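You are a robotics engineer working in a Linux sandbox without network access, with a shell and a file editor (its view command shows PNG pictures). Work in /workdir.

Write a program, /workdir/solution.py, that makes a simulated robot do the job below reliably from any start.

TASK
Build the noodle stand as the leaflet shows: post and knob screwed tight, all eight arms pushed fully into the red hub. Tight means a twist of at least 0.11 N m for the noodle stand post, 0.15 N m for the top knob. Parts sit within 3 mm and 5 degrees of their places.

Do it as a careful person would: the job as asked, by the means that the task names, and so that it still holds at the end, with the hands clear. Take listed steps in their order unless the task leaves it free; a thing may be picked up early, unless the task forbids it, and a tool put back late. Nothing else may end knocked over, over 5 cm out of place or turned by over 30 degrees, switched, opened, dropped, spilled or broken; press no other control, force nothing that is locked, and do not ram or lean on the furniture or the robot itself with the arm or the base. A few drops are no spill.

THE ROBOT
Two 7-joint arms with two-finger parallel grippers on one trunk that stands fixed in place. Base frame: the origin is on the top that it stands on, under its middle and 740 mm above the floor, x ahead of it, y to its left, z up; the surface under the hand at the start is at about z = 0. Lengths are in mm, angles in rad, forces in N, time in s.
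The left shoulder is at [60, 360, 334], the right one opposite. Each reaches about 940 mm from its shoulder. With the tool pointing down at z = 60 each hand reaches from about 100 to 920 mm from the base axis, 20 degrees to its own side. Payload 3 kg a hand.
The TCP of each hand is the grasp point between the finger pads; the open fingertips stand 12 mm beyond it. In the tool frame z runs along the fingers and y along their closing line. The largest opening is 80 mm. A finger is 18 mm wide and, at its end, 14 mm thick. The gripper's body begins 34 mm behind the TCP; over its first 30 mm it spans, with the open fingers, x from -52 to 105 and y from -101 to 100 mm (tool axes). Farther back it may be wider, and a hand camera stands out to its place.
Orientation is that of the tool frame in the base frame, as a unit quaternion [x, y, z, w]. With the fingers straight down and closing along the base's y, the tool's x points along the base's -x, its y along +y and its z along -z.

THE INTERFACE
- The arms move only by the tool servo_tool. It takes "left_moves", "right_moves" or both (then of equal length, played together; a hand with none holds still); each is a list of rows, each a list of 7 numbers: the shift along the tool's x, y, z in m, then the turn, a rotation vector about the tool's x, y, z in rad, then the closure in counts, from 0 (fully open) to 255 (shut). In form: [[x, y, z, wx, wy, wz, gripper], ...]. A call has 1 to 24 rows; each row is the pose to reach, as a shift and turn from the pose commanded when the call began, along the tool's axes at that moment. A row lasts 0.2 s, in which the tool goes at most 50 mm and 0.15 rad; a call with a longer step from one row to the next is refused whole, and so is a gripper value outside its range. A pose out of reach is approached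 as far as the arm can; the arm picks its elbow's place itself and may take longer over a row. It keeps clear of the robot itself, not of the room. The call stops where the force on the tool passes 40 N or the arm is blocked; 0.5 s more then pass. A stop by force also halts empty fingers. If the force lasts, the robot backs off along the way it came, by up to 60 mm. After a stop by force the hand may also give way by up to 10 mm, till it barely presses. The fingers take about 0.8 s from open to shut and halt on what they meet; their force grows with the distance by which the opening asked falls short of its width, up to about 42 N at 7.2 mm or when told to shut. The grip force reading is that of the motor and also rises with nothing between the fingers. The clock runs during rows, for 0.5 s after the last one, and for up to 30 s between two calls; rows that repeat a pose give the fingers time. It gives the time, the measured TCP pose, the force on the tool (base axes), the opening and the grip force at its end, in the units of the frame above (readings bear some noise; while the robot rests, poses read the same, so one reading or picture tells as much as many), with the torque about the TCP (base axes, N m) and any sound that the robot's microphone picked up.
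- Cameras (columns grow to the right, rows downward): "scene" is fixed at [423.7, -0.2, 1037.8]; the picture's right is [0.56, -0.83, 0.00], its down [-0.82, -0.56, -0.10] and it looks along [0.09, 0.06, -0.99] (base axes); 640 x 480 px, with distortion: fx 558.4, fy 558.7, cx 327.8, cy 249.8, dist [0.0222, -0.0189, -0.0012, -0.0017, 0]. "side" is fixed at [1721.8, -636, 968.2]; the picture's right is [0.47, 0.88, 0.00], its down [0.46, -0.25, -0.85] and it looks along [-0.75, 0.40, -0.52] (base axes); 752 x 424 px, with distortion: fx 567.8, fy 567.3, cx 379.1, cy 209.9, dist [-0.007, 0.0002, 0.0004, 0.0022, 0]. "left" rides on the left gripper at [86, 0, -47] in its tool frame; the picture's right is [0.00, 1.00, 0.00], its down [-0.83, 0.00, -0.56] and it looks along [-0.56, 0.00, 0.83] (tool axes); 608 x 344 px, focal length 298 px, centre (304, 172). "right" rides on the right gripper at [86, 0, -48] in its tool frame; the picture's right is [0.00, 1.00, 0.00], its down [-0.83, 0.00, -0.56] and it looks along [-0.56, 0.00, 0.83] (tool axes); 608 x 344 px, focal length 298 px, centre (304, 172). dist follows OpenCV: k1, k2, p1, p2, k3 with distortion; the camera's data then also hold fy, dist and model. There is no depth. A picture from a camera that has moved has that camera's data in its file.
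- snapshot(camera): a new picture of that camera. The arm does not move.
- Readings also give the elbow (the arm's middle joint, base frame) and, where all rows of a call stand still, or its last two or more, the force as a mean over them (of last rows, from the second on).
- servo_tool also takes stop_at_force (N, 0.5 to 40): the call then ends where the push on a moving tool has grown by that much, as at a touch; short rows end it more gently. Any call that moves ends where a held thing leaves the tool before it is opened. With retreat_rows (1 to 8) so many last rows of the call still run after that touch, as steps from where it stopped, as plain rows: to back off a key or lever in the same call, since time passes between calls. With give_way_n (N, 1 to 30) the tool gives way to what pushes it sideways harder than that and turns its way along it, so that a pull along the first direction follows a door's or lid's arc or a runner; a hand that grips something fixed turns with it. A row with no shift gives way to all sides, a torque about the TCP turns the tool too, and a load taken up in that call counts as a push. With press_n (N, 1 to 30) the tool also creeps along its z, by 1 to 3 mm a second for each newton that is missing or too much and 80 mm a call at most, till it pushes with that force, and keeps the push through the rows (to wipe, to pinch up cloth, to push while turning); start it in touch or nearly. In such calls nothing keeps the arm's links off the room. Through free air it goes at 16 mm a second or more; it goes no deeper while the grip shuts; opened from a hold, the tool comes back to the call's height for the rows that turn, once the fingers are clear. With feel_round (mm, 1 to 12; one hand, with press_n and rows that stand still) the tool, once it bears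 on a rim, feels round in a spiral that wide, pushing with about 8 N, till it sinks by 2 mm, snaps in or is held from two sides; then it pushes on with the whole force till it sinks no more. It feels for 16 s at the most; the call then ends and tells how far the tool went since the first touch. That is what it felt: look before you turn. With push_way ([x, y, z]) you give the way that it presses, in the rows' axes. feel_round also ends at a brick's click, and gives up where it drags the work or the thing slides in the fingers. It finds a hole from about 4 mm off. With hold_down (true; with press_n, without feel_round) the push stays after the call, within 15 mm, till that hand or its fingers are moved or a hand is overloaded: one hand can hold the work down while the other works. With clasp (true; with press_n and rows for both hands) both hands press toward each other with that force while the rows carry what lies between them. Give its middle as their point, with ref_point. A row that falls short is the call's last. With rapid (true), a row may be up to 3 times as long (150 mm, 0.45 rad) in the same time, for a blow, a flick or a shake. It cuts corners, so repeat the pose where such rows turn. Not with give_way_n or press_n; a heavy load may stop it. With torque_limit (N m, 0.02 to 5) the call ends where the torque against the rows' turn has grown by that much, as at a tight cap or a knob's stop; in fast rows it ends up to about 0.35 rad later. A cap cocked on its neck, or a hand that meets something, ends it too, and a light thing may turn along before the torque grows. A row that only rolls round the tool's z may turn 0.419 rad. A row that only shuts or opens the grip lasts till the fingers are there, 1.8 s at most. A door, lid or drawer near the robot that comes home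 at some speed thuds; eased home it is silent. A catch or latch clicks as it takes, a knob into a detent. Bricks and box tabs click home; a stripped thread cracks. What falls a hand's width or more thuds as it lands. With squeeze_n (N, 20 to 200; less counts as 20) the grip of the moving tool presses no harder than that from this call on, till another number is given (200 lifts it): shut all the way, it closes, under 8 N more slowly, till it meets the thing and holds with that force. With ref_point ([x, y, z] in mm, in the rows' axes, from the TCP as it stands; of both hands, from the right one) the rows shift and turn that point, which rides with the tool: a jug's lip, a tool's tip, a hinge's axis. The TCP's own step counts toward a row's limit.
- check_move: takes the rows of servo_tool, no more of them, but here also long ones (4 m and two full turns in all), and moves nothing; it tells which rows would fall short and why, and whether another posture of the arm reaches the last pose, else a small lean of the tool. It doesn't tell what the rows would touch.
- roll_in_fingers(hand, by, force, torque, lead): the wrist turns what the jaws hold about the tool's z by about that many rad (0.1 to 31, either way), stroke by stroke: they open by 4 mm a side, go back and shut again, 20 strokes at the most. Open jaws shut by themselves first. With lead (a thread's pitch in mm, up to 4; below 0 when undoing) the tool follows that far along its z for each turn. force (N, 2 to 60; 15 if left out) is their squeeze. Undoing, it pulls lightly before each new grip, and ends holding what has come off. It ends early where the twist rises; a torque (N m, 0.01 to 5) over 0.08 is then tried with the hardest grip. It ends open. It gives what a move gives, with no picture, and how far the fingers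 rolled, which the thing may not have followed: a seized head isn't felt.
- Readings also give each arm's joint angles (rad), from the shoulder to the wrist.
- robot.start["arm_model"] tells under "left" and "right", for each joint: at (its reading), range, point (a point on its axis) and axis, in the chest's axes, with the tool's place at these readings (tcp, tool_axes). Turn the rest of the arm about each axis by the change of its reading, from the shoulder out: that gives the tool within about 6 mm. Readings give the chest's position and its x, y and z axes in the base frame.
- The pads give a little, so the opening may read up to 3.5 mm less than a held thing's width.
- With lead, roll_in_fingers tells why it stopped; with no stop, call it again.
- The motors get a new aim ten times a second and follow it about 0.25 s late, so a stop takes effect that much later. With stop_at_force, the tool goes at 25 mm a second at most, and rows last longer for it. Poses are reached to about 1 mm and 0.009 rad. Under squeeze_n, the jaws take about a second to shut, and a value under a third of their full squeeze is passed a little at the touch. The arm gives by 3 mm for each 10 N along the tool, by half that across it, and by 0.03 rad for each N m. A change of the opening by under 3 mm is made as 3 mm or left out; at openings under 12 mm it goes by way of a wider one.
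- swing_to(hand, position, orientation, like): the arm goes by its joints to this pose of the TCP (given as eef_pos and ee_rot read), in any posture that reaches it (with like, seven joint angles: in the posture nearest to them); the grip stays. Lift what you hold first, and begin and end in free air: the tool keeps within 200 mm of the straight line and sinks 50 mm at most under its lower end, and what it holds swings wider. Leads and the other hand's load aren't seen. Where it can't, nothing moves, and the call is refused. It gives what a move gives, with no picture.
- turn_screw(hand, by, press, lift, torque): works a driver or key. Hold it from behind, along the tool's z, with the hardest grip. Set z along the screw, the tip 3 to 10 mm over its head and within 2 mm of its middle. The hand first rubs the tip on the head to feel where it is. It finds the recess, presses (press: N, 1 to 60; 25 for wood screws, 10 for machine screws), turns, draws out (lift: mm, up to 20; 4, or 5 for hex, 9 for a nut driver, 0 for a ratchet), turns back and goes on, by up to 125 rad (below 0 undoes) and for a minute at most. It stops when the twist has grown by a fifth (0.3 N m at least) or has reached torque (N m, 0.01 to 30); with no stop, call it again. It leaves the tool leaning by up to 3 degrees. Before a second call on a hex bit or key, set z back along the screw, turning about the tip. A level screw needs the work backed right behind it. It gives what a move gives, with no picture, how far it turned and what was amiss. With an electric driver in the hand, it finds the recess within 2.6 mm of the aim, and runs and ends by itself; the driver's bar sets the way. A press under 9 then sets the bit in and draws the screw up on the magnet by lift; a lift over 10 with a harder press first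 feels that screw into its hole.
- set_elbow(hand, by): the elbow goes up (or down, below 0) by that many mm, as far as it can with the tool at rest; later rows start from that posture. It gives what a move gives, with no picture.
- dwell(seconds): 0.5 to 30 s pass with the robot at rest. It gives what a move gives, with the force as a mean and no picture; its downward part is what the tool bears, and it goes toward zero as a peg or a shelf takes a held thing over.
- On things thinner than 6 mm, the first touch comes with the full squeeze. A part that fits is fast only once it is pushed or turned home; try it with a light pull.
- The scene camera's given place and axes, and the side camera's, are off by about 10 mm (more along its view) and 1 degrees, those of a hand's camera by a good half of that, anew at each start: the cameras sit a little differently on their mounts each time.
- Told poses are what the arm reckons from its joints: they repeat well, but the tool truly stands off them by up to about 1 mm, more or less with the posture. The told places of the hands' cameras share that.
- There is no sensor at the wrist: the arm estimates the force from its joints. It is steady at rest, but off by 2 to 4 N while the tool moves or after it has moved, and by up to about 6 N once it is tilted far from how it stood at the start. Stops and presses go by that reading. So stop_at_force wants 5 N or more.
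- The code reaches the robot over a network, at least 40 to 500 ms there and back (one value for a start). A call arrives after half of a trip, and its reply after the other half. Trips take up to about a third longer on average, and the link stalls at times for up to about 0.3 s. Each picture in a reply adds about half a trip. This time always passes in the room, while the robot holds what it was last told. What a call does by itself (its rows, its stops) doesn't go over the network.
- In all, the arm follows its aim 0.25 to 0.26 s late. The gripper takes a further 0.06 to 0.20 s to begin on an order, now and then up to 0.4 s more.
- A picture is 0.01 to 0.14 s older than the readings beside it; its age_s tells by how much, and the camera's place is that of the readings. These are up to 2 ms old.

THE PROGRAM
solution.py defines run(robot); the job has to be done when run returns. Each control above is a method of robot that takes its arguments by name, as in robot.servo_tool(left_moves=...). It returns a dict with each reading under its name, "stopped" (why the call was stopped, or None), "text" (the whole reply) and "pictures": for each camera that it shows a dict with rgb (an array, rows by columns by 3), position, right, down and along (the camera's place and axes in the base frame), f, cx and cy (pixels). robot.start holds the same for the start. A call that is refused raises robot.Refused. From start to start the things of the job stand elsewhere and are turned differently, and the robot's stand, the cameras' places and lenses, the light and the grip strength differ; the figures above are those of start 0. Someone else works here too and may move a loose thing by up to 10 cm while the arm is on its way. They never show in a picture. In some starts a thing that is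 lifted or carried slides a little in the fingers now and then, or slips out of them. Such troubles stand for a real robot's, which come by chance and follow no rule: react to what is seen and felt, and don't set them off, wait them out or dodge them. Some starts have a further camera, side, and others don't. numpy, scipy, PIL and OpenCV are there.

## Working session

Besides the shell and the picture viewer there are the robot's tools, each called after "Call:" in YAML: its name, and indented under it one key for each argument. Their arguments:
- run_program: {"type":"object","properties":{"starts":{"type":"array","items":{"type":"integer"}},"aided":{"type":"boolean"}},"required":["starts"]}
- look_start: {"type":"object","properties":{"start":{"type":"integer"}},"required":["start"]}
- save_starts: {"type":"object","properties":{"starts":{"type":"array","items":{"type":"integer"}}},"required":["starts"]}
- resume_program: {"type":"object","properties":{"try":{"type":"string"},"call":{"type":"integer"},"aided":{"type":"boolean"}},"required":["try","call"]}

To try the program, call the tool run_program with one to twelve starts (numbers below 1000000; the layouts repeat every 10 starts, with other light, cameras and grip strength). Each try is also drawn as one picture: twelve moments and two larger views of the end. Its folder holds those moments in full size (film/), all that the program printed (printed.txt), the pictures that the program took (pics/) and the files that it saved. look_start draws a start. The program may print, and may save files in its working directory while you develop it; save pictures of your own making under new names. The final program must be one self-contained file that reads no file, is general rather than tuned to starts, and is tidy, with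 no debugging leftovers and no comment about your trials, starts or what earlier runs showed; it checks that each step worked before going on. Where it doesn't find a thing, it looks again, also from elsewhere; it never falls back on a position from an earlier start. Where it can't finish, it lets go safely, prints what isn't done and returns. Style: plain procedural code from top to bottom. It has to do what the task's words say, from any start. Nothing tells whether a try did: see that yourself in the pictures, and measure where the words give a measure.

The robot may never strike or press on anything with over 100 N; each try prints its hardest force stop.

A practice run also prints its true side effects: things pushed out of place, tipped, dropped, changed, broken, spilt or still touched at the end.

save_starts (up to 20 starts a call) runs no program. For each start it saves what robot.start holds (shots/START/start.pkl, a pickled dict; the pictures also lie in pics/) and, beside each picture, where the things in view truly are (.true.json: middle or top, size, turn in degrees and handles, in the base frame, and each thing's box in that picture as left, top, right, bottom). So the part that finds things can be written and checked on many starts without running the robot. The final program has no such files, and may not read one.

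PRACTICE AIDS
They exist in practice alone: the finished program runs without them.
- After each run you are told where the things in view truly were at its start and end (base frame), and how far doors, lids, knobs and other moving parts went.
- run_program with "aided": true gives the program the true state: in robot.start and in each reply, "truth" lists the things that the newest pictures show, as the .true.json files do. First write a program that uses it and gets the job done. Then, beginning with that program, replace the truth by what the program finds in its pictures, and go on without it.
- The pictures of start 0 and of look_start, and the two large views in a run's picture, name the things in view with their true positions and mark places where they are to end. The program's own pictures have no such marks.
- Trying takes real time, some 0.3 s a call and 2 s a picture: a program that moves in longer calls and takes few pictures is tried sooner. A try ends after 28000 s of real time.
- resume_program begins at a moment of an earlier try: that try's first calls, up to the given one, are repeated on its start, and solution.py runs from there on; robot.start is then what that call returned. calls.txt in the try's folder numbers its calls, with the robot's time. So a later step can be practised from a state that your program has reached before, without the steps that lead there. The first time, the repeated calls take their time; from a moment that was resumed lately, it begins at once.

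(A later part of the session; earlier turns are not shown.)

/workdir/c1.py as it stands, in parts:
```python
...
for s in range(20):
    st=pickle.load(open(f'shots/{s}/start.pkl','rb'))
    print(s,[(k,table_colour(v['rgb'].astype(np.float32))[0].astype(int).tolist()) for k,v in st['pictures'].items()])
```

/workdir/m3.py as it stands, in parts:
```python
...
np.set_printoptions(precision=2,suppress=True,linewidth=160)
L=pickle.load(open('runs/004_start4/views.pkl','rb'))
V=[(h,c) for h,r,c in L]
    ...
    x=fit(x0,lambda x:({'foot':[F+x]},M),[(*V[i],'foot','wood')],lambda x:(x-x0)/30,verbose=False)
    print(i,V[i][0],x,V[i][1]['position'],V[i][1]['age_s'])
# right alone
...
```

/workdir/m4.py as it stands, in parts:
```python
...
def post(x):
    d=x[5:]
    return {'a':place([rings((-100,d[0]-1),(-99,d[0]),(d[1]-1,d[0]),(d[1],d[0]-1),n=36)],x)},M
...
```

View /workdir/v/a.png

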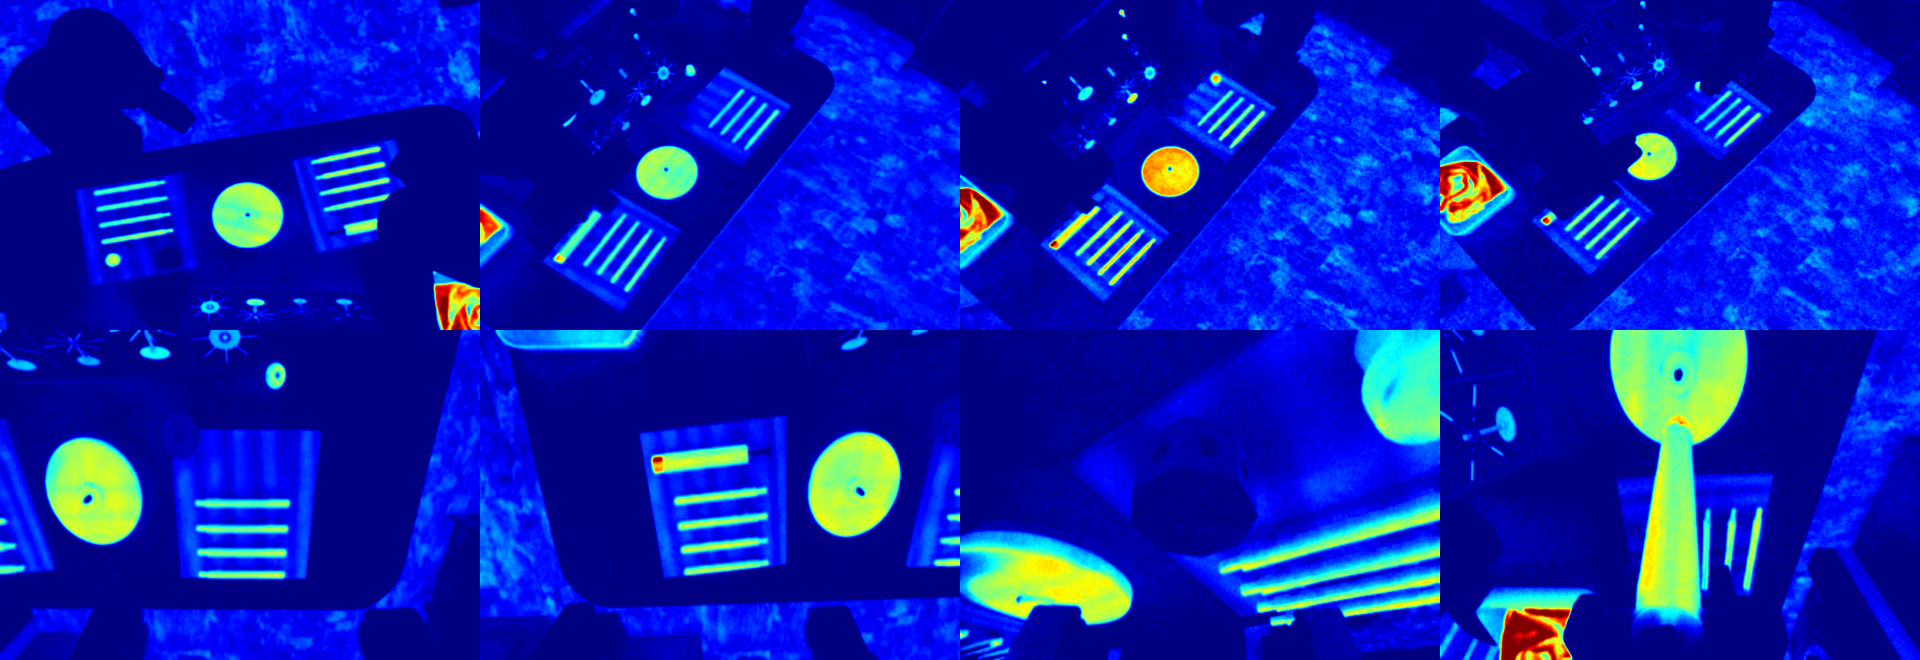

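```bash
mkdir -p /workdir/src; cd /workdir/src; cat > a_base.py <<'E'
"""Builds the noodle stand in the leaflet's order: post, hub, knob, a cross of four arms, the other four.

Lengths are in mm and angles in rad. A pose is a place p and a matrix R whose columns are its axes.
A part is a pose with a kind; its z axis points to the stud (post), the head (knob) or the tenon (arm).
"""
import math
from types import SimpleNamespace

import cv2
import numpy as np
from scipy.ndimage import gaussian_filter1d, map_coordinates
from scipy.spatial.transform import Rotation

UP = np.array([0.0, 0.0, 1.0])
HANDS = ("left", "right")
OTHER = {"left": "right", "right": "left"}
SIDE = {"left": 1, "right": -1}
DEG = math.pi / 180

# Measures of the parts.
BOSS_TOP, FOOT_STUD_TOP = 26.0, 40.0
POST_HALF, POST_STUD = 81.0, 38.0
HUB_HALF, HUB_FACE = 13.0, 29.0
KNOB_HALF = 19.0
ARM_HALF, TENON = 84.0, 18.0
POST_TOP = BOSS_TOP + 2 * POST_HALF
HUB_TOP = POST_TOP + 2 * HUB_HALF
PITCH = 1.25

# Measures of the hand.
CAMERA_IN_TOOL = np.array([86.0, 0.0, -47.0])
CAMERA_LEAN = 34.2 * DEG
PALM, FINGERTIP = 34.5, 12.0


class Setback(Exception):
    """A step did not work out and may be tried again."""


# ---------------------------------------------------------------- geometry

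def unit(v):
    return np.asarray(v, float) / np.linalg.norm(v)


def wrap(angle, period=2 * math.pi):
    return (angle + period / 2) % period - period / 2


def toward(azimuth):
    return np.array([math.cos(azimuth), math.sin(azimuth), 0.0])


def azimuth_of(v):
    return math.atan2(v[1], v[0])


def flat(v):
    return np.array([v[0], v[1], 0.0])


def turn_by(rotvec):
    return Rotation.from_rotvec(rotvec).as_matrix()


def turn_of(R):
    return Rotation.from_matrix(R).as_rotvec()


def turn_between(a, b):
    """The shortest rotation vector that takes the unit vector a to b."""
    axis = np.cross(a, b)
    sine = np.linalg.norm(axis)
    return axis * math.atan2(sine, a @ b) / max(sine, 1e-9)


def axes(z, x):
    """Axes with the given z, and x as near to the given one as may be."""
    z = unit(z)
    x = unit(x - z * (x @ z))
    return np.column_stack([x, np.cross(z, x), z])


def pointing_down(azimuth):
    """The tool's axes with the fingers down and the camera's side toward the azimuth."""
    return axes(-UP, toward(azimuth))


def make_part(kind, p, R):
    return SimpleNamespace(kind=kind, p=np.array(p, float), R=R, score=0.0)


def point_on(part, height):
    return part.p + part.R[:, 2] * height


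def in_frame(part, p, R):
    return make_part(part.kind, R.T @ (part.p - p), R.T @ part.R)


def from_frame(part, p, R):
    return make_part(part.kind, p + R @ part.p, R @ part.R)

E
cat > b_vision.py <<'E'

# ---------------------------------------------------------------- seeing

def rings(*profile, count=48, start=0.0):
    """Corner points of a convex body of revolution, from (height, radius) pairs."""
    angle = start + np.arange(count) * 2 * math.pi / count
    return np.vstack([np.column_stack([r * np.cos(angle), r * np.sin(angle), np.full(count, float(h))])
                      for h, r in profile])


HUB_CORNER = HUB_FACE / math.cos(math.pi / 8)
SHAPES = {
    "foot": [rings((3, 83), (4.5, 85), (13.6, 85), (18, 80), (21, 60), count=96)],
    "post": [rings((-81, 12), (-80, 13), (80, 13), (81, 12))],
    "hub": [rings((-13, HUB_CORNER), (13, HUB_CORNER), count=8, start=math.pi / 8)],
    "knob": [rings((-19, 11), (-3, 11)), rings((-3, 11), (1, 16), (11, 16), (15.5, 13.5), (19, 8.5))],
    "arm": [rings((-84, 3.5), (-80, 6), (66, 6), count=24), rings((66, 4), (82.5, 4), (84, 2.7), count=24)],
}
# Least and greatest length and width of a part's patch, laid on the table.
PATCH_SIZES = {"foot": (145, 215, 140, 195), "post": (135, 200, 19, 42), "hub": (46, 100, 26, 80),
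               "knob": (24, 70, 22, 46), "arm": (130, 200, 6, 19)}


def make_view(picture):
    """A picture with its colours measured against the grey of the table, and its camera."""
    rgb = picture["rgb"].astype(np.float32)
    some = cv2.blur(rgb, (5, 5))[::4, ::4].reshape(-1, 3) + 1e-3
    red, green, blue = some.T
    grey = (green > 90) & (green < 225) & (abs(red / green - 0.98) < 0.11) & (abs(blue / green - 0.94) < 0.13)
    if grey.sum() > 200:
        rgb *= 180 / np.median(some[grey], axis=0)
    red, green, blue = cv2.split(rgb)
    R = np.column_stack([picture["right"], picture["down"], picture["along"]])
    return SimpleNamespace(p=np.array(picture["position"], float), R=turn_by(turn_of(R)), f=picture["f"],
                           centre=np.array([picture["cx"], picture["cy"]]) - 0.5, rgb=rgb, hidden=[],
                           wood=green - blue + 0.15 * (red - green), red=red - 1.25 * green + 0.25 * blue)


def remounted(view, mount):
    """The view with its camera shifted (mount[:3]) and turned (mount[3:]) along its own axes."""
    return SimpleNamespace(**{**vars(view), "p": view.p + view.R @ mount[:3], "R": view.R @ turn_by(mount[3:])})


def project(view, points):
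    local = (points - view.p) @ view.R
    return local[..., :2] / np.maximum(local[..., 2:], 5.0) * view.f + view.centre


def on_level(view, pixels, z):
    rays = np.column_stack([(pixels - view.centre) / view.f, np.ones(len(pixels))]) @ view.R.T
    return view.p + rays * ((z - view.p[2]) / np.minimum(rays[:, 2:], -1e-3))


def sample(image, pixels):
    return map_coordinates(image, [pixels[..., 1], pixels[..., 0]], order=1, mode="nearest")


def hull_of(pixels):
    """The convex hull of pixels: its corners' numbers, its corners and its sides' outward normals."""
    index = cv2.convexHull(pixels.astype(np.float32), returnPoints=False)[:, 0]
    corners = pixels[index]
    sides = np.roll(corners, -1, axis=0) - corners
    normals = np.column_stack([sides[:, 1], -sides[:, 0]]) / (np.linalg.norm(sides, axis=1, keepdims=True) + 1e-9)
    return index, corners, normals


def outside(pixels, hull, margin):
    _, corners, normals = hull
    return (pixels @ normals.T - np.sum(corners * normals, axis=1)).max(axis=1) > margin


def hulls_of(part, view):
    return [hull_of(project(view, piece @ part.R.T + part.p)) for piece in SHAPES[part.kind]]


def outline(part, view):
    """Points on the part's outline that the view should show, their normals, and what share they are of it."""
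    hulls = hulls_of(part, view)
    points, normals, total = [], [], 0
    for piece, hull in zip(SHAPES[part.kind], hulls):
        index, corners, normal = hull
        lengths = np.linalg.norm(np.roll(corners, -1, axis=0) - corners, axis=1)
        ends = np.cumsum(lengths)
        along = np.arange(0.5, ends[-1], max(2.5, ends[-1] / 600))
        side = np.searchsorted(ends, along)
        share = (1 - (ends[side] - along) / lengths[side])[:, None]
        world = piece[index] @ part.R.T + part.p
        depth = np.maximum((world - view.p) @ view.R[:, 2], 5.0)[:, None]
        a, b = (1 - share) / depth[side], share / np.roll(depth, -1, axis=0)[side]
        point = (a * world[side] + b * np.roll(world, -1, axis=0)[side]) / (a + b)
        pixels = project(view, point)
        keep = np.ones(len(point), bool)
        for other in hulls:
            if other is not hull:
                keep &= outside(pixels, other, 1.0)
        total += keep.sum()
        keep &= np.all((pixels > 3) & (pixels < np.array(view.wood.shape[::-1]) - 4), axis=1)
        for other in view.hidden:
            keep &= outside(pixels, other, 3.0)
        points.append(point[keep])
        normals.append(normal[side][keep])
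    points = np.vstack(points)
    return points, np.vstack(normals), len(points) / max(total, 1)


def find_edges(part, view, reach):
    """Seeks the part's edge across its outline, up to reach pixels away.

    Gives the outline's points, the pixels by which the edge lies farther out, how that changes
    when a point moves, how clear each edge is (0 to 1) and the share of the outline in view.
    """
    points, normals, shown = outline(part, view)
    steps = np.arange(-reach - 1.5, reach + 1.51, 0.25)
    lines = project(view, points)[:, None] + normals[:, None] * steps[None, :, None]
    colour = view.red if part.kind == "hub" else view.wood
    fall = -4 * gaussian_filter1d(sample(colour, lines), 3, axis=1, order=1)
    peaks = (fall[:, 1:-1] >= fall[:, :-2]) & (fall[:, 1:-1] > fall[:, 2:])
    merit = np.where(peaks, fall[:, 1:-1] * np.exp(-(steps[1:-1] / reach) ** 2), -1.0)
    row, best = np.arange(len(points)), merit.argmax(axis=1) + 1
    before, top, after = fall[row, best - 1], fall[row, best], fall[row, best + 1]
    miss = steps[best] + 0.125 * np.clip((before - after) / np.minimum(before - 2 * top + after, -1e-6), -1, 1)
    clear = np.clip((top - 1.5) / 3.5, 0, 1) * (merit[row, best - 1] > 0)
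    local = (points - view.p) @ view.R
    inward = -np.sum(normals * local[:, :2], axis=1) / local[:, 2]
    slope = (np.column_stack([normals, inward]) * view.f / local[:, 2:]) @ view.R.T
    return points, miss, slope, clear, shown


def edge_weights(miss, clear, reach):
    return clear / (1 + (miss / max(0.4, reach / 3)) ** 2)


def match(part, view):
    """The share of the part's visible outline that lies on an edge, and the share that is visible."""
    _, miss, _, clear, shown = find_edges(part, view, 2.5)
    return (float(np.mean(clear * np.exp(-(miss / 1.2) ** 2))) if len(miss) > 8 else 0.0), shown


def fit(part, views, shift=(15, 15, 15), turn=(0.2, 0.2, 0.2), reaches=(9, 6, 4, 3, 2, 2)):
    """Moves the part till its outline lies on the edges in all views.

    shift and turn tell how far off the given pose may be, along and about the base's axes.
    """
    stiffness = np.diag(4 / (np.concatenate([shift, turn]) + 1e-5) ** 2)
    moved, fitted = np.zeros(6), make_part(part.kind, part.p, part.R)
    for reach in reaches:
        normal, pull = stiffness.copy(), -stiffness @ moved
        for view in views:
            points, miss, slope, clear, _ = find_edges(fitted, view, reach)
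            J = np.hstack([slope, np.cross(points - fitted.p, slope)])
            weighted = J.T * edge_weights(miss, clear, reach)
            normal += weighted @ J
            pull += weighted @ miss
        moved += np.linalg.solve(normal, pull)
        fitted = make_part(part.kind, part.p + moved[:3], turn_by(moved[3:]) @ part.R)
    fitted.score = min(match(fitted, view)[0] for view in views)
    return fitted


LEVEL = (0, 0, 0.3)


def patches(view, kind):
    """Middles and long directions of the patches that have about the part's colour and size."""
    colour = cv2.GaussianBlur(view.red if kind == "hub" else view.wood, (0, 0), 0.7)
    shortest, longest, narrowest, widest = PATCH_SIZES[kind]
    found = []
    for level in (36, 48) if kind == "hub" else (29, 23, 36, 44):
        mask = colour > level
        if kind == "hub":
            mask &= view.wood < 0.45 * view.red
        for contour in cv2.findContours(mask.astype(np.uint8), cv2.RETR_LIST, cv2.CHAIN_APPROX_NONE)[0]:
            if len(contour) < 20:
                continue
            rim = on_level(view, contour[:, 0].astype(float), 24.0)[:, :2].astype(np.float32)
            (x, y), (length, width), angle = cv2.minAreaRect(rim)
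            if length < width:
                length, width, angle = width, length, angle + 90
            middle = np.array([x, y, 0.0])
            if (shortest < length < longest and narrowest < width < widest
                    and cv2.contourArea(rim) > 0.55 * length * width
                    and all(np.linalg.norm(middle - other) > 8 for other, _ in found)):
                found.append((middle, angle * DEG))
    return found


def brass_is_at_bottom(post, view):
    """Brass is far less blue than wood."""
    facing = axes(post.R[:, 2], view.p - post.p)
    band = np.array([(13 * math.cos(a), 13 * math.sin(a), h) for a in np.linspace(-0.9, 0.9, 9) for h in (69, 73, 77)])
    blueness = []
    for end in (-1, 1):
        pixels = project(view, (band * (1, 1, end)) @ facing.T + post.p)
        blueness.append(np.median(sample(view.rgb[..., 2], pixels) / (sample(view.rgb[..., 1], pixels) + 1)))
    return blueness[0] < blueness[1]


def best_pose(kind, middle, direction, views):
    """Tries the ways in which a part may rest on the patch of the first view and gives the one that fits best."""
    def at(z):
        return on_level(views[0], project(views[0], middle + 24 * UP)[None], z)[0]

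    def lying(azimuth):
        return axes(toward(azimuth), UP)

    if kind == "foot":
        guesses = [(make_part(kind, at(11) - 11 * UP, np.eye(3)), (0, 0, 0))]
    elif kind in ("arm", "post"):
        guesses = [(make_part(kind, at(24), lying(direction + a)), (0.05, 0.05, 0.1)) for a in (0, math.pi)]
    elif kind == "hub":
        guesses = [(make_part(kind, at(20), axes(UP, toward(a * DEG))), LEVEL) for a in (0, 15, 30)]
        guesses += [(make_part(kind, at(33), lying(direction + a * DEG)), LEVEL) for a in range(0, 180, 30)]
    else:
        guesses = [(make_part(kind, at(24), axes(z, toward(0))), (0, 0, 0)) for z in (UP, -UP)]
        guesses += [(make_part(kind, at(20), lying(a * DEG)), (0.1, 0.1, 0.3)) for a in range(0, 360, 45)]
    fits = []
    for guess, turn in guesses:
        first = fit(guess, views[:1], (15, 15, 3), turn, (12, 8, 5, 3))
        fits.append(fit(first, views, (20, 20, 20), turn, (12, 9, 6, 4, 3, 2, 2)))
    part = max(fits, key=lambda one: one.score)
    if kind == "post" and not brass_is_at_bottom(part, views[0]):
        part.R = part.R * (1, -1, -1)
    return part


def detect(kind, views, least_score=0.55):
    """All parts of a kind that rest on the table or on low things and show in all views."""
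    found = []
    for middle, direction in patches(views[0], kind):
        part = best_pose(kind, middle, direction, views)
        if part.score > least_score and -25 < part.p[2] < 70:
            found.append(part)
    found.sort(key=lambda part: -part.score)
    return [part for n, part in enumerate(found) if all(np.linalg.norm(part.p - q.p) > 9 for q in found[:n])]

E
cd ..; cat > t1.py <<'E'
import pickle,time,json,sys
exec(open('src/a_base.py').read()); exec(open('src/b_vision.py').read())
np.set_printoptions(precision=1,suppress=True,linewidth=160)
L=pickle.load(open('runs/004_start4/views.pkl','rb'))
M={'right':np.array([2.09,-6.48,-5.7,0.0077,.0109,.0168]),'left':np.array([-5.87,0.22,10.3,-0.0008,0.0029,-0.0061])}
V=[remounted(make_view(c),M[h]) for h,r,c in L]
def show(vs):
    for k in SHAPES:
        t=time.time(); P=detect(k,[V[i] for i in vs],0.3)
        if P: print(vs,k,[(p.p,p.R[:,2],round(p.score,2)) for p in P],round(time.time()-t,1))
for vs in ([0],[0,4],[13],[13,19],[9,10],[6,7]): show(vs)
for s in range(0,20,4):
    v=make_view(pickle.load(open(f'shots/{s}/start.pkl','rb'))['pictures']['scene'])
    print(s,{k:len(patches(v,k)) for k in SHAPES})
E
python3 t1.py | sed 's/array//g'
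```

```text
[0] foot [(([ 488.6, -120.2,   -2.8]), ([ 0., -0.,  1.]), 0.98)] 0.0
[0] hub [(([398.3,  47.3,  16.7]), ([-0.,  0.,  1.]), 0.85)] 0.1
[0] knob [(([319.6, 202.6,  13. ]), ([-0.,  0., -1.]), 0.97)] 0.1
[0] arm [(([494.6, 152.5,  23. ]), ([-0., -1.,  0.]), 0.91), (([618.6, 151.4,  26. ]), ([ 0., -1.,  0.]), 0.89), (([580.5, 153. ,  20.4]), ([-0., -1.,  0.]), 0.87), (([538.6, 152.5,  19.6]), ([-0., -1.,  0.]), 0.86)] 0.1
[0, 4] foot [(([ 487.6, -118.3,   -0.4]), ([ 0., -0.,  1.]), 0.89)] 0.0
[0, 4] hub [(([396.9,  48.8,  22. ]), ([-0.,  0.,  1.]), 0.82)] 0.1
[0, 4] arm [(([536.6, 152.6,  23.3]), ([-0., -1.,  0.]), 0.85), (([494.3, 152.6,  23.8]), ([ 0., -1.,  0.]), 0.84), (([579.5, 153.3,  22.1]), ([-0., -1.,  0.]), 0.82)] 0.1
[13] foot [(([ 488. , -118.7,   -2.5]), ([ 0., -0.,  1.]), 0.98)] 0.0
[13] post [(([ 433.3, -406.4,   25.9]), ([-0.1,  1. , -0. ]), 0.9)] 0.0
[13] hub [(([397.2,  49. ,  19.2]), ([-0., -0.,  1.]), 0.99)] 0.0
[13] arm [(([ 491. , -373. ,   22.7]), ([-0.1,  1. ,  0. ]), 0.91), (([ 532.8, -369.9,   23.1]), ([-0.1,  1. ,  0. ]), 0.9), (([ 614.8, -363. ,   26.8]), ([-0.1,  1. ,  0. ]), 0.89), (([ 576.5, -366.1,   20.1]), ([-0.1,  1. ,  0. ]), 0.88), (([ 282.3, -574.2,   25.3]), ([-0.,  1., -0.]), 0.36)] 0.1
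[13, 19] foot [(([ 487.7, -119.1,   -1.5]), ([0., 0., 1.]), 0.92)] 0.0
[13, 19] post [(([ 432.7, -406.1,   27.6]), ([-0.1,  1. ,  0. ]), 0.83)] 0.0
[13, 19] arm [(([ 491.1, -372.7,   23. ]), ([-0.1,  1. ,  0. ]), 0.9), (([ 618.1, -362.8,   22.4]), ([-0.1,  1. ,  0. ]), 0.87), (([ 533.5, -369.5,   22.3]), ([-0.1,  1. ,  0. ]), 0.87), (([ 575.9, -366.2,   21.9]), ([-0.1,  1. ,  0. ]), 0.83)] 0.2
[9, 10] knob [(([320.7, 201.5,  19.2]), ([-0., -0., -1.]), 0.76)] 0.3
[6, 7] hub [(([397. ,  48.9,  22.8]), ([0., 0., 1.]), 0.96)] 0.2
0 {'foot': 1, 'post': 0, 'hub': 1, 'knob': 3, 'arm': 8}
4 {'foot': 1, 'post': 1, 'hub': 2, 'knob': 4, 'arm': 8}
8 {'foot': 1, 'post': 1, 'hub': 1, 'knob': 6, 'arm': 9}
12 {'foot': 2, 'post': 0, 'hub': 1, 'knob': 3, 'arm': 6}
16 {'foot': 0, 'post': 1, 'hub': 2, 'knob': 4, 'arm': 5}
```

```bash
cd /workdir && ls && cat src/a_base.py
```

```text
__pycache__
c1.py
lib0.py
lib1.py
m1.py
m2.py
m3.py
m4.py
mont.py
pics
runs
shots
solution.py
src
start0
t1.py
tab.py
v
vis0.py
x4.npy
"""Builds the noodle stand in the leaflet's order: post, hub, knob, a cross of four arms, the other four.

Lengths are in mm and angles in rad. A pose is a place p and a matrix R whose columns are its axes.
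A part is a pose with a kind; its z axis points to the stud (post), the head (knob) or the tenon (arm).
"""
import math
from types import SimpleNamespace

import cv2
import numpy as np
from scipy.ndimage import gaussian_filter1d, map_coordinates
from scipy.spatial.transform import Rotation

UP = np.array([0.0, 0.0, 1.0])
HANDS = ("left", "right")
OTHER = {"left": "right", "right": "left"}
SIDE = {"left": 1, "right": -1}
DEG = math.pi / 180

# Measures of the parts.
BOSS_TOP, FOOT_STUD_TOP = 26.0, 40.0
POST_HALF, POST_STUD = 81.0, 38.0
HUB_HALF, HUB_FACE = 13.0, 29.0
KNOB_HALF = 19.0
ARM_HALF, TENON = 84.0, 18.0
POST_TOP = BOSS_TOP + 2 * POST_HALF
HUB_TOP = POST_TOP + 2 * HUB_HALF
PITCH = 1.25

# Measures of the hand.
CAMERA_IN_TOOL = np.array([86.0, 0.0, -47.0])
CAMERA_LEAN = 34.2 * DEG
PALM, FINGERTIP = 34.5, 12.0


class Setback(Exception):
    """A step did not work out and may be tried again."""


# ---------------------------------------------------------------- geometry

def unit(v):
    return np.asarray(v, float) / np.linalg.norm(v)


def wrap(angle, period=2 * math.pi):
    return (angle + period / 2) % period - period / 2


def toward(azimuth):
    return np.array([math.cos(azimuth), math.sin(azimuth), 0.0])


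def azimuth_of(v):
    return math.atan2(v[1], v[0])


def flat(v):
    return np.array([v[0], v[1], 0.0])


def turn_by(rotvec):
    return Rotation.from_rotvec(rotvec).as_matrix()


def turn_of(R):
    return Rotation.from_matrix(R).as_rotvec()


def turn_between(a, b):
    """The shortest rotation vector that takes the unit vector a to b."""
    axis = np.cross(a, b)
    sine = np.linalg.norm(axis)
    return axis * math.atan2(sine, a @ b) / max(sine, 1e-9)


def axes(z, x):
    """Axes with the given z, and x as near to the given one as may be."""
    z = unit(z)
    x = unit(x - z * (x @ z))
    return np.column_stack([x, np.cross(z, x), z])


def pointing_down(azimuth):
    """The tool's axes with the fingers down and the camera's side toward the azimuth."""
    return axes(-UP, toward(azimuth))


def make_part(kind, p, R):
    return SimpleNamespace(kind=kind, p=np.array(p, float), R=R, score=0.0)


def point_on(part, height):
    return part.p + part.R[:, 2] * height


def in_frame(part, p, R):
    return make_part(part.kind, R.T @ (part.p - p), R.T @ part.R)


def from_frame(part, p, R):
    return make_part(part.kind, p + R @ part.p, R @ part.R)
```

```bash
cd /workdir && cat src/b_vision.py
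```

```text
# ---------------------------------------------------------------- seeing

def rings(*profile, count=48, start=0.0):
    """Corner points of a convex body of revolution, from (height, radius) pairs."""
    angle = start + np.arange(count) * 2 * math.pi / count
    return np.vstack([np.column_stack([r * np.cos(angle), r * np.sin(angle), np.full(count, float(h))])
                      for h, r in profile])


HUB_CORNER = HUB_FACE / math.cos(math.pi / 8)
SHAPES = {
    "foot": [rings((3, 83), (4.5, 85), (13.6, 85), (18, 80), (21, 60), count=96)],
    "post": [rings((-81, 12), (-80, 13), (80, 13), (81, 12))],
    "hub": [rings((-13, HUB_CORNER), (13, HUB_CORNER), count=8, start=math.pi / 8)],
    "knob": [rings((-19, 11), (-3, 11)), rings((-3, 11), (1, 16), (11, 16), (15.5, 13.5), (19, 8.5))],
    "arm": [rings((-84, 3.5), (-80, 6), (66, 6), count=24), rings((66, 4), (82.5, 4), (84, 2.7), count=24)],
}
# Least and greatest length and width of a part's patch, laid on the table.
PATCH_SIZES = {"foot": (145, 215, 140, 195), "post": (135, 200, 19, 42), "hub": (46, 100, 26, 80),
               "knob": (24, 70, 22, 46), "arm": (130, 200, 6, 19)}


def make_view(picture):
    """A picture with its colours measured against the grey of the table, and its camera."""
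    rgb = picture["rgb"].astype(np.float32)
    some = cv2.blur(rgb, (5, 5))[::4, ::4].reshape(-1, 3) + 1e-3
    red, green, blue = some.T
    grey = (green > 90) & (green < 225) & (abs(red / green - 0.98) < 0.11) & (abs(blue / green - 0.94) < 0.13)
    if grey.sum() > 200:
        rgb *= 180 / np.median(some[grey], axis=0)
    red, green, blue = cv2.split(rgb)
    R = np.column_stack([picture["right"], picture["down"], picture["along"]])
    return SimpleNamespace(p=np.array(picture["position"], float), R=turn_by(turn_of(R)), f=picture["f"],
                           centre=np.array([picture["cx"], picture["cy"]]) - 0.5, rgb=rgb, hidden=[],
                           wood=green - blue + 0.15 * (red - green), red=red - 1.25 * green + 0.25 * blue)


def remounted(view, mount):
    """The view with its camera shifted (mount[:3]) and turned (mount[3:]) along its own axes."""
    return SimpleNamespace(**{**vars(view), "p": view.p + view.R @ mount[:3], "R": view.R @ turn_by(mount[3:])})


def project(view, points):
    local = (points - view.p) @ view.R
    return local[..., :2] / np.maximum(local[..., 2:], 5.0) * view.f + view.centre


def on_level(view, pixels, z):
    rays = np.column_stack([(pixels - view.centre) / view.f, np.ones(len(pixels))]) @ view.R.T
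    return view.p + rays * ((z - view.p[2]) / np.minimum(rays[:, 2:], -1e-3))


def sample(image, pixels):
    return map_coordinates(image, [pixels[..., 1], pixels[..., 0]], order=1, mode="nearest")


def hull_of(pixels):
    """The convex hull of pixels: its corners' numbers, its corners and its sides' outward normals."""
    index = cv2.convexHull(pixels.astype(np.float32), returnPoints=False)[:, 0]
    corners = pixels[index]
    sides = np.roll(corners, -1, axis=0) - corners
    normals = np.column_stack([sides[:, 1], -sides[:, 0]]) / (np.linalg.norm(sides, axis=1, keepdims=True) + 1e-9)
    return index, corners, normals


def outside(pixels, hull, margin):
    _, corners, normals = hull
    return (pixels @ normals.T - np.sum(corners * normals, axis=1)).max(axis=1) > margin


def hulls_of(part, view):
    return [hull_of(project(view, piece @ part.R.T + part.p)) for piece in SHAPES[part.kind]]


def outline(part, view):
    """Points on the part's outline that the view should show, their normals, and what share they are of it."""
    hulls = hulls_of(part, view)
    points, normals, total = [], [], 0
    for piece, hull in zip(SHAPES[part.kind], hulls):
        index, corners, normal = hull
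        lengths = np.linalg.norm(np.roll(corners, -1, axis=0) - corners, axis=1)
        ends = np.cumsum(lengths)
        along = np.arange(0.5, ends[-1], max(2.5, ends[-1] / 600))
        side = np.searchsorted(ends, along)
        share = (1 - (ends[side] - along) / lengths[side])[:, None]
        world = piece[index] @ part.R.T + part.p
        depth = np.maximum((world - view.p) @ view.R[:, 2], 5.0)[:, None]
        a, b = (1 - share) / depth[side], share / np.roll(depth, -1, axis=0)[side]
        point = (a * world[side] + b * np.roll(world, -1, axis=0)[side]) / (a + b)
        pixels = project(view, point)
        keep = np.ones(len(point), bool)
        for other in hulls:
            if other is not hull:
                keep &= outside(pixels, other, 1.0)
        total += keep.sum()
        keep &= np.all((pixels > 3) & (pixels < np.array(view.wood.shape[::-1]) - 4), axis=1)
        for other in view.hidden:
            keep &= outside(pixels, other, 3.0)
        points.append(point[keep])
        normals.append(normal[side][keep])
    points = np.vstack(points)
    return points, np.vstack(normals), len(points) / max(total, 1)


def find_edges(part, view, reach):
    """Seeks the part's edge across its outline, up to reach pixels away.

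    Gives the outline's points, the pixels by which the edge lies farther out, how that changes
    when a point moves, how clear each edge is (0 to 1) and the share of the outline in view.
    """
    points, normals, shown = outline(part, view)
    steps = np.arange(-reach - 1.5, reach + 1.51, 0.25)
    lines = project(view, points)[:, None] + normals[:, None] * steps[None, :, None]
    colour = view.red if part.kind == "hub" else view.wood
    fall = -4 * gaussian_filter1d(sample(colour, lines), 3, axis=1, order=1)
    peaks = (fall[:, 1:-1] >= fall[:, :-2]) & (fall[:, 1:-1] > fall[:, 2:])
    merit = np.where(peaks, fall[:, 1:-1] * np.exp(-(steps[1:-1] / reach) ** 2), -1.0)
    row, best = np.arange(len(points)), merit.argmax(axis=1) + 1
    before, top, after = fall[row, best - 1], fall[row, best], fall[row, best + 1]
    miss = steps[best] + 0.125 * np.clip((before - after) / np.minimum(before - 2 * top + after, -1e-6), -1, 1)
    clear = np.clip((top - 1.5) / 3.5, 0, 1) * (merit[row, best - 1] > 0)
    local = (points - view.p) @ view.R
    inward = -np.sum(normals * local[:, :2], axis=1) / local[:, 2]
    slope = (np.column_stack([normals, inward]) * view.f / local[:, 2:]) @ view.R.T
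    return points, miss, slope, clear, shown


def edge_weights(miss, clear, reach):
    return clear / (1 + (miss / max(0.4, reach / 3)) ** 2)


def match(part, view):
    """The share of the part's visible outline that lies on an edge, and the share that is visible."""
    _, miss, _, clear, shown = find_edges(part, view, 2.5)
    return (float(np.mean(clear * np.exp(-(miss / 1.2) ** 2))) if len(miss) > 8 else 0.0), shown


def fit(part, views, shift=(15, 15, 15), turn=(0.2, 0.2, 0.2), reaches=(9, 6, 4, 3, 2, 2)):
    """Moves the part till its outline lies on the edges in all views.

    shift and turn tell how far off the given pose may be, along and about the base's axes.
    """
    stiffness = np.diag(4 / (np.concatenate([shift, turn]) + 1e-5) ** 2)
    moved, fitted = np.zeros(6), make_part(part.kind, part.p, part.R)
    for reach in reaches:
        normal, pull = stiffness.copy(), -stiffness @ moved
        for view in views:
            points, miss, slope, clear, _ = find_edges(fitted, view, reach)
            J = np.hstack([slope, np.cross(points - fitted.p, slope)])
            weighted = J.T * edge_weights(miss, clear, reach)
            normal += weighted @ J
            pull += weighted @ miss
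        moved += np.linalg.solve(normal, pull)
        fitted = make_part(part.kind, part.p + moved[:3], turn_by(moved[3:]) @ part.R)
    fitted.score = min(match(fitted, view)[0] for view in views)
    return fitted


LEVEL = (0, 0, 0.3)


def patches(view, kind):
    """Middles and long directions of the patches that have about the part's colour and size."""
    colour = cv2.GaussianBlur(view.red if kind == "hub" else view.wood, (0, 0), 0.7)
    shortest, longest, narrowest, widest = PATCH_SIZES[kind]
    found = []
    for level in (36, 48) if kind == "hub" else (29, 23, 36, 44):
        mask = colour > level
        if kind == "hub":
            mask &= view.wood < 0.45 * view.red
        for contour in cv2.findContours(mask.astype(np.uint8), cv2.RETR_LIST, cv2.CHAIN_APPROX_NONE)[0]:
            if len(contour) < 20:
                continue
            rim = on_level(view, contour[:, 0].astype(float), 24.0)[:, :2].astype(np.float32)
            (x, y), (length, width), angle = cv2.minAreaRect(rim)
            if length < width:
                length, width, angle = width, length, angle + 90
            middle = np.array([x, y, 0.0])
            if (shortest < length < longest and narrowest < width < widest
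                    and cv2.contourArea(rim) > 0.55 * length * width
                    and all(np.linalg.norm(middle - other) > 8 for other, _ in found)):
                found.append((middle, angle * DEG))
    return found


def brass_is_at_bottom(post, view):
    """Brass is far less blue than wood."""
    facing = axes(post.R[:, 2], view.p - post.p)
    band = np.array([(13 * math.cos(a), 13 * math.sin(a), h) for a in np.linspace(-0.9, 0.9, 9) for h in (69, 73, 77)])
    blueness = []
    for end in (-1, 1):
        pixels = project(view, (band * (1, 1, end)) @ facing.T + post.p)
        blueness.append(np.median(sample(view.rgb[..., 2], pixels) / (sample(view.rgb[..., 1], pixels) + 1)))
    return blueness[0] < blueness[1]


def best_pose(kind, middle, direction, views):
    """Tries the ways in which a part may rest on the patch of the first view and gives the one that fits best."""
    def at(z):
        return on_level(views[0], project(views[0], middle + 24 * UP)[None], z)[0]

    def lying(azimuth):
        return axes(toward(azimuth), UP)

    if kind == "foot":
        guesses = [(make_part(kind, at(11) - 11 * UP, np.eye(3)), (0, 0, 0))]
    elif kind in ("arm", "post"):
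        guesses = [(make_part(kind, at(24), lying(direction + a)), (0.05, 0.05, 0.1)) for a in (0, math.pi)]
    elif kind == "hub":
        guesses = [(make_part(kind, at(20), axes(UP, toward(a * DEG))), LEVEL) for a in (0, 15, 30)]
        guesses += [(make_part(kind, at(33), lying(direction + a * DEG)), LEVEL) for a in range(0, 180, 30)]
    else:
        guesses = [(make_part(kind, at(24), axes(z, toward(0))), (0, 0, 0)) for z in (UP, -UP)]
        guesses += [(make_part(kind, at(20), lying(a * DEG)), (0.1, 0.1, 0.3)) for a in range(0, 360, 45)]
    fits = []
    for guess, turn in guesses:
        first = fit(guess, views[:1], (15, 15, 3), turn, (12, 8, 5, 3))
        fits.append(fit(first, views, (20, 20, 20), turn, (12, 9, 6, 4, 3, 2, 2)))
    part = max(fits, key=lambda one: one.score)
    if kind == "post" and not brass_is_at_bottom(part, views[0]):
        part.R = part.R * (1, -1, -1)
    return part


def detect(kind, views, least_score=0.55):
    """All parts of a kind that rest on the table or on low things and show in all views."""
    found = []
    for middle, direction in patches(views[0], kind):
        part = best_pose(kind, middle, direction, views)
        if part.score > least_score and -25 < part.p[2] < 70:
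            found.append(part)
    found.sort(key=lambda part: -part.score)
    return [part for n, part in enumerate(found) if all(np.linalg.norm(part.p - q.p) > 9 for q in found[:n])]
```

```bash
cd /workdir && cat lib1.py && cat t1.py && cat tab.py && cat solution.py
```

```text
import numpy as np, math, pickle
from scipy.spatial.transform import Rotation as Rot
np.set_printoptions(precision=2,suppress=True,linewidth=160)
S={'r':None,'last':None,'grip':{'left':0,'right':0}}
Z=np.array([0,0,1.])
def unit(v):
    v=np.asarray(v,float); return v/np.linalg.norm(v)
def hd(a): return np.array([math.cos(math.radians(a)),math.sin(math.radians(a)),0])
def pose(h):
    r=S['last']; return np.array(r[h+'_eef_pos'],float),Rot.from_quat(r[h+'_ee_rot']).as_matrix()
def init(robot,gl=0,gr=0):
    S['r']=robot; S['last']=robot.start; S['grip']={'left':gl,'right':gr}
    if 'left_eef_pos' not in robot.start: S['last']=robot.dwell(seconds=0.5)
def note(r,h=None,tag=''):
    S['last']=r
    if h:
        extra=[l for l in r['text'].split('\n') if not l.startswith(('left_','right_','chest','time_s','left joints','right joints'))]
        print(tag,h[0],r['time_s'],r[h+'_eef_pos'],'F',r[h+'_contact_force'],'T',r[h+'_wrist_torque'],'w',r[h+'_gripper_width'],r[h+'_finger_force'],'|',' / '.join(extra))
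    return r
def frame(z,x):
    z=unit(z); x=np.asarray(x,float); x=unit(x-z*(x@z)); return np.column_stack([x,np.cross(z,x),z])
def down(az): return frame(-Z,hd(az))
def counts(w): return int(round(255*(1-w/80)))
def rows_to(h,p,R,step=45,turn=0.14):
    p0,R0=pose(h); d=R0.T@(np.asarray(p,float)-p0); rv=Rot.from_matrix(R0.T@R).as_rotvec()
    n=max(1,math.ceil(np.linalg.norm(d)/step),math.ceil(np.linalg.norm(rv)/turn))
    return [[*map(float,d*k/n/1000),*map(float,rv*k/n),S['grip'][h]] for k in range(1,n+1)]
def move(h,p,R=None,w=None,step=45,turn=0.14,hold=0,tag='',**kw):
    if w is not None: S['grip'][h]=counts(w)
    if R is None: R=pose(h)[1]
    while True:
        rows=rows_to(h,p,R,step,turn); done=len(rows)+hold<=24
        r=note(S['r'].servo_tool(**{h+'_moves':(rows+[rows[-1]]*hold)[:24]},**kw),h,tag)
        if done or r['stopped']: return r
def still(h,n=3,w=None,tag='',**kw):
    if w is not None: S['grip'][h]=counts(w)
    return note(S['r'].servo_tool(**{h+'_moves':[[0,0,0,0,0,0,S['grip'][h]]]*n},**kw),h,tag)
def look_pose(P,az,el,D):
    e=math.radians(el); d=hd(az)*math.cos(e)-Z*math.sin(e)
    e2=math.radians(el+34.2); R=frame(hd(az)*math.cos(e2)-Z*math.sin(e2),-(hd(az)*math.sin(e2)+Z*math.cos(e2)))
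    return np.array(P)-d*D-R@np.array([86,0,-47.]),R
def snap(c,names=()):
    r=S['r'].snapshot(camera=c)
    for t in r.get('truth',[]):
        if any(n in t['name'] for n in names): print('    truth',t['name'],t['centre'],t['yaw'],t['tilt'],t['foot_top_z'])
    return r['pictures'][c]
def joints(h): print('    q',h,S['last'][h+'_joint angles'])
import pickle,time,json,sys
exec(open('src/a_base.py').read()); exec(open('src/b_vision.py').read())
np.set_printoptions(precision=1,suppress=True,linewidth=160)
L=pickle.load(open('runs/004_start4/views.pkl','rb'))
M={'right':np.array([2.09,-6.48,-5.7,0.0077,.0109,.0168]),'left':np.array([-5.87,0.22,10.3,-0.0008,0.0029,-0.0061])}
V=[remounted(make_view(c),M[h]) for h,r,c in L]
def show(vs):
    for k in SHAPES:
        t=time.time(); P=detect(k,[V[i] for i in vs],0.3)
        if P: print(vs,k,[(p.p,p.R[:,2],round(p.score,2)) for p in P],round(time.time()-t,1))
for vs in ([0],[0,4],[13],[13,19],[9,10],[6,7]): show(vs)
for s in range(0,20,4):
    v=make_view(pickle.load(open(f'shots/{s}/start.pkl','rb'))['pictures']['scene'])
    print(s,{k:len(patches(v,k)) for k in SHAPES})
import json,glob,pickle,sys
for s in map(int,sys.argv[1:]):
    T={}
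    for f in glob.glob(f'shots/{s}/pics/*.true.json'):
        for t in json.load(open(f))['things']:
            T[(t['name'],tuple(t.get('centre',[])))]=t
    st=pickle.load(open(f'shots/{s}/start.pkl','rb'))
    print('==',s,list(st['pictures']),st['left_eef_pos'],st['right_eef_pos'],st['pictures']['scene']['position'])
    arms=[]
    for k,t in sorted(T.items()):
        if 'drying' in k[0]: arms.append((*map(int,t['centre']),int(t['yaw'])));continue
        print('  ',k[0][-12:],t['centre'],t.get('size') if s<1 or 'board' not in k[0] else '',t.get('yaw'),t.get('tilt'))
    print('   arms',arms)
import sys
sys.path.insert(0,'/workdir')
from lib1 import *
def run(robot):
    init(robot,255,64)
    foot=np.array([475,-120,0.])
    b=math.radians(45); R=frame(hd(90)*math.sin(b)-Z*math.cos(b),Z)
    P=foot-hd(90)*68+Z*36
    print(robot.check_move(right_moves=rows_to('right',P+Z*60-hd(90)*60,R,500,3))['text'])
    robot.swing_to(hand='right',position=list(P+Z*140-hd(90)*80),orientation=list(Rot.from_matrix(R).as_quat())); note(robot.dwell(seconds=.5),'right','swing'); joints('right')
    move('right',P+Z*20,R,w=0); joints('right')
    move('right',P+Z*4,R)
    still('right',10,press_n=12,push_way=list(pose('right')[1].T@-Z),hold_down=True,tag='hold'); snap('side',['post','foot'])
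    still('left',1,w=30,tag='loosen'); snap('right',['post','foot'])
    still('left',3,w=40,tag='loosen'); snap('left',['post','foot'])
    z=196.
    for k in range(12):
        move('left',foot+Z*z,down(160),w=36,turn=0.14)
        still('left',1,w=0)
        r=note(robot.servo_tool(left_moves=[[0,0,0,0,0,0.11*(i+1),255] for i in range(24)],torque_limit=0.15),'left','turn'); snap('right',['post','foot'])
        if r['stopped']: break
        still('left',1,w=36)
    for k in range(14):
        r=note(robot.servo_tool(left_moves=[[0,0,0,0,0,0.02*(i+1),255] for i in range(2)]),'left','step'); print('   ',r['left_joint angles'][6])
    snap('right',['post','foot'])
```

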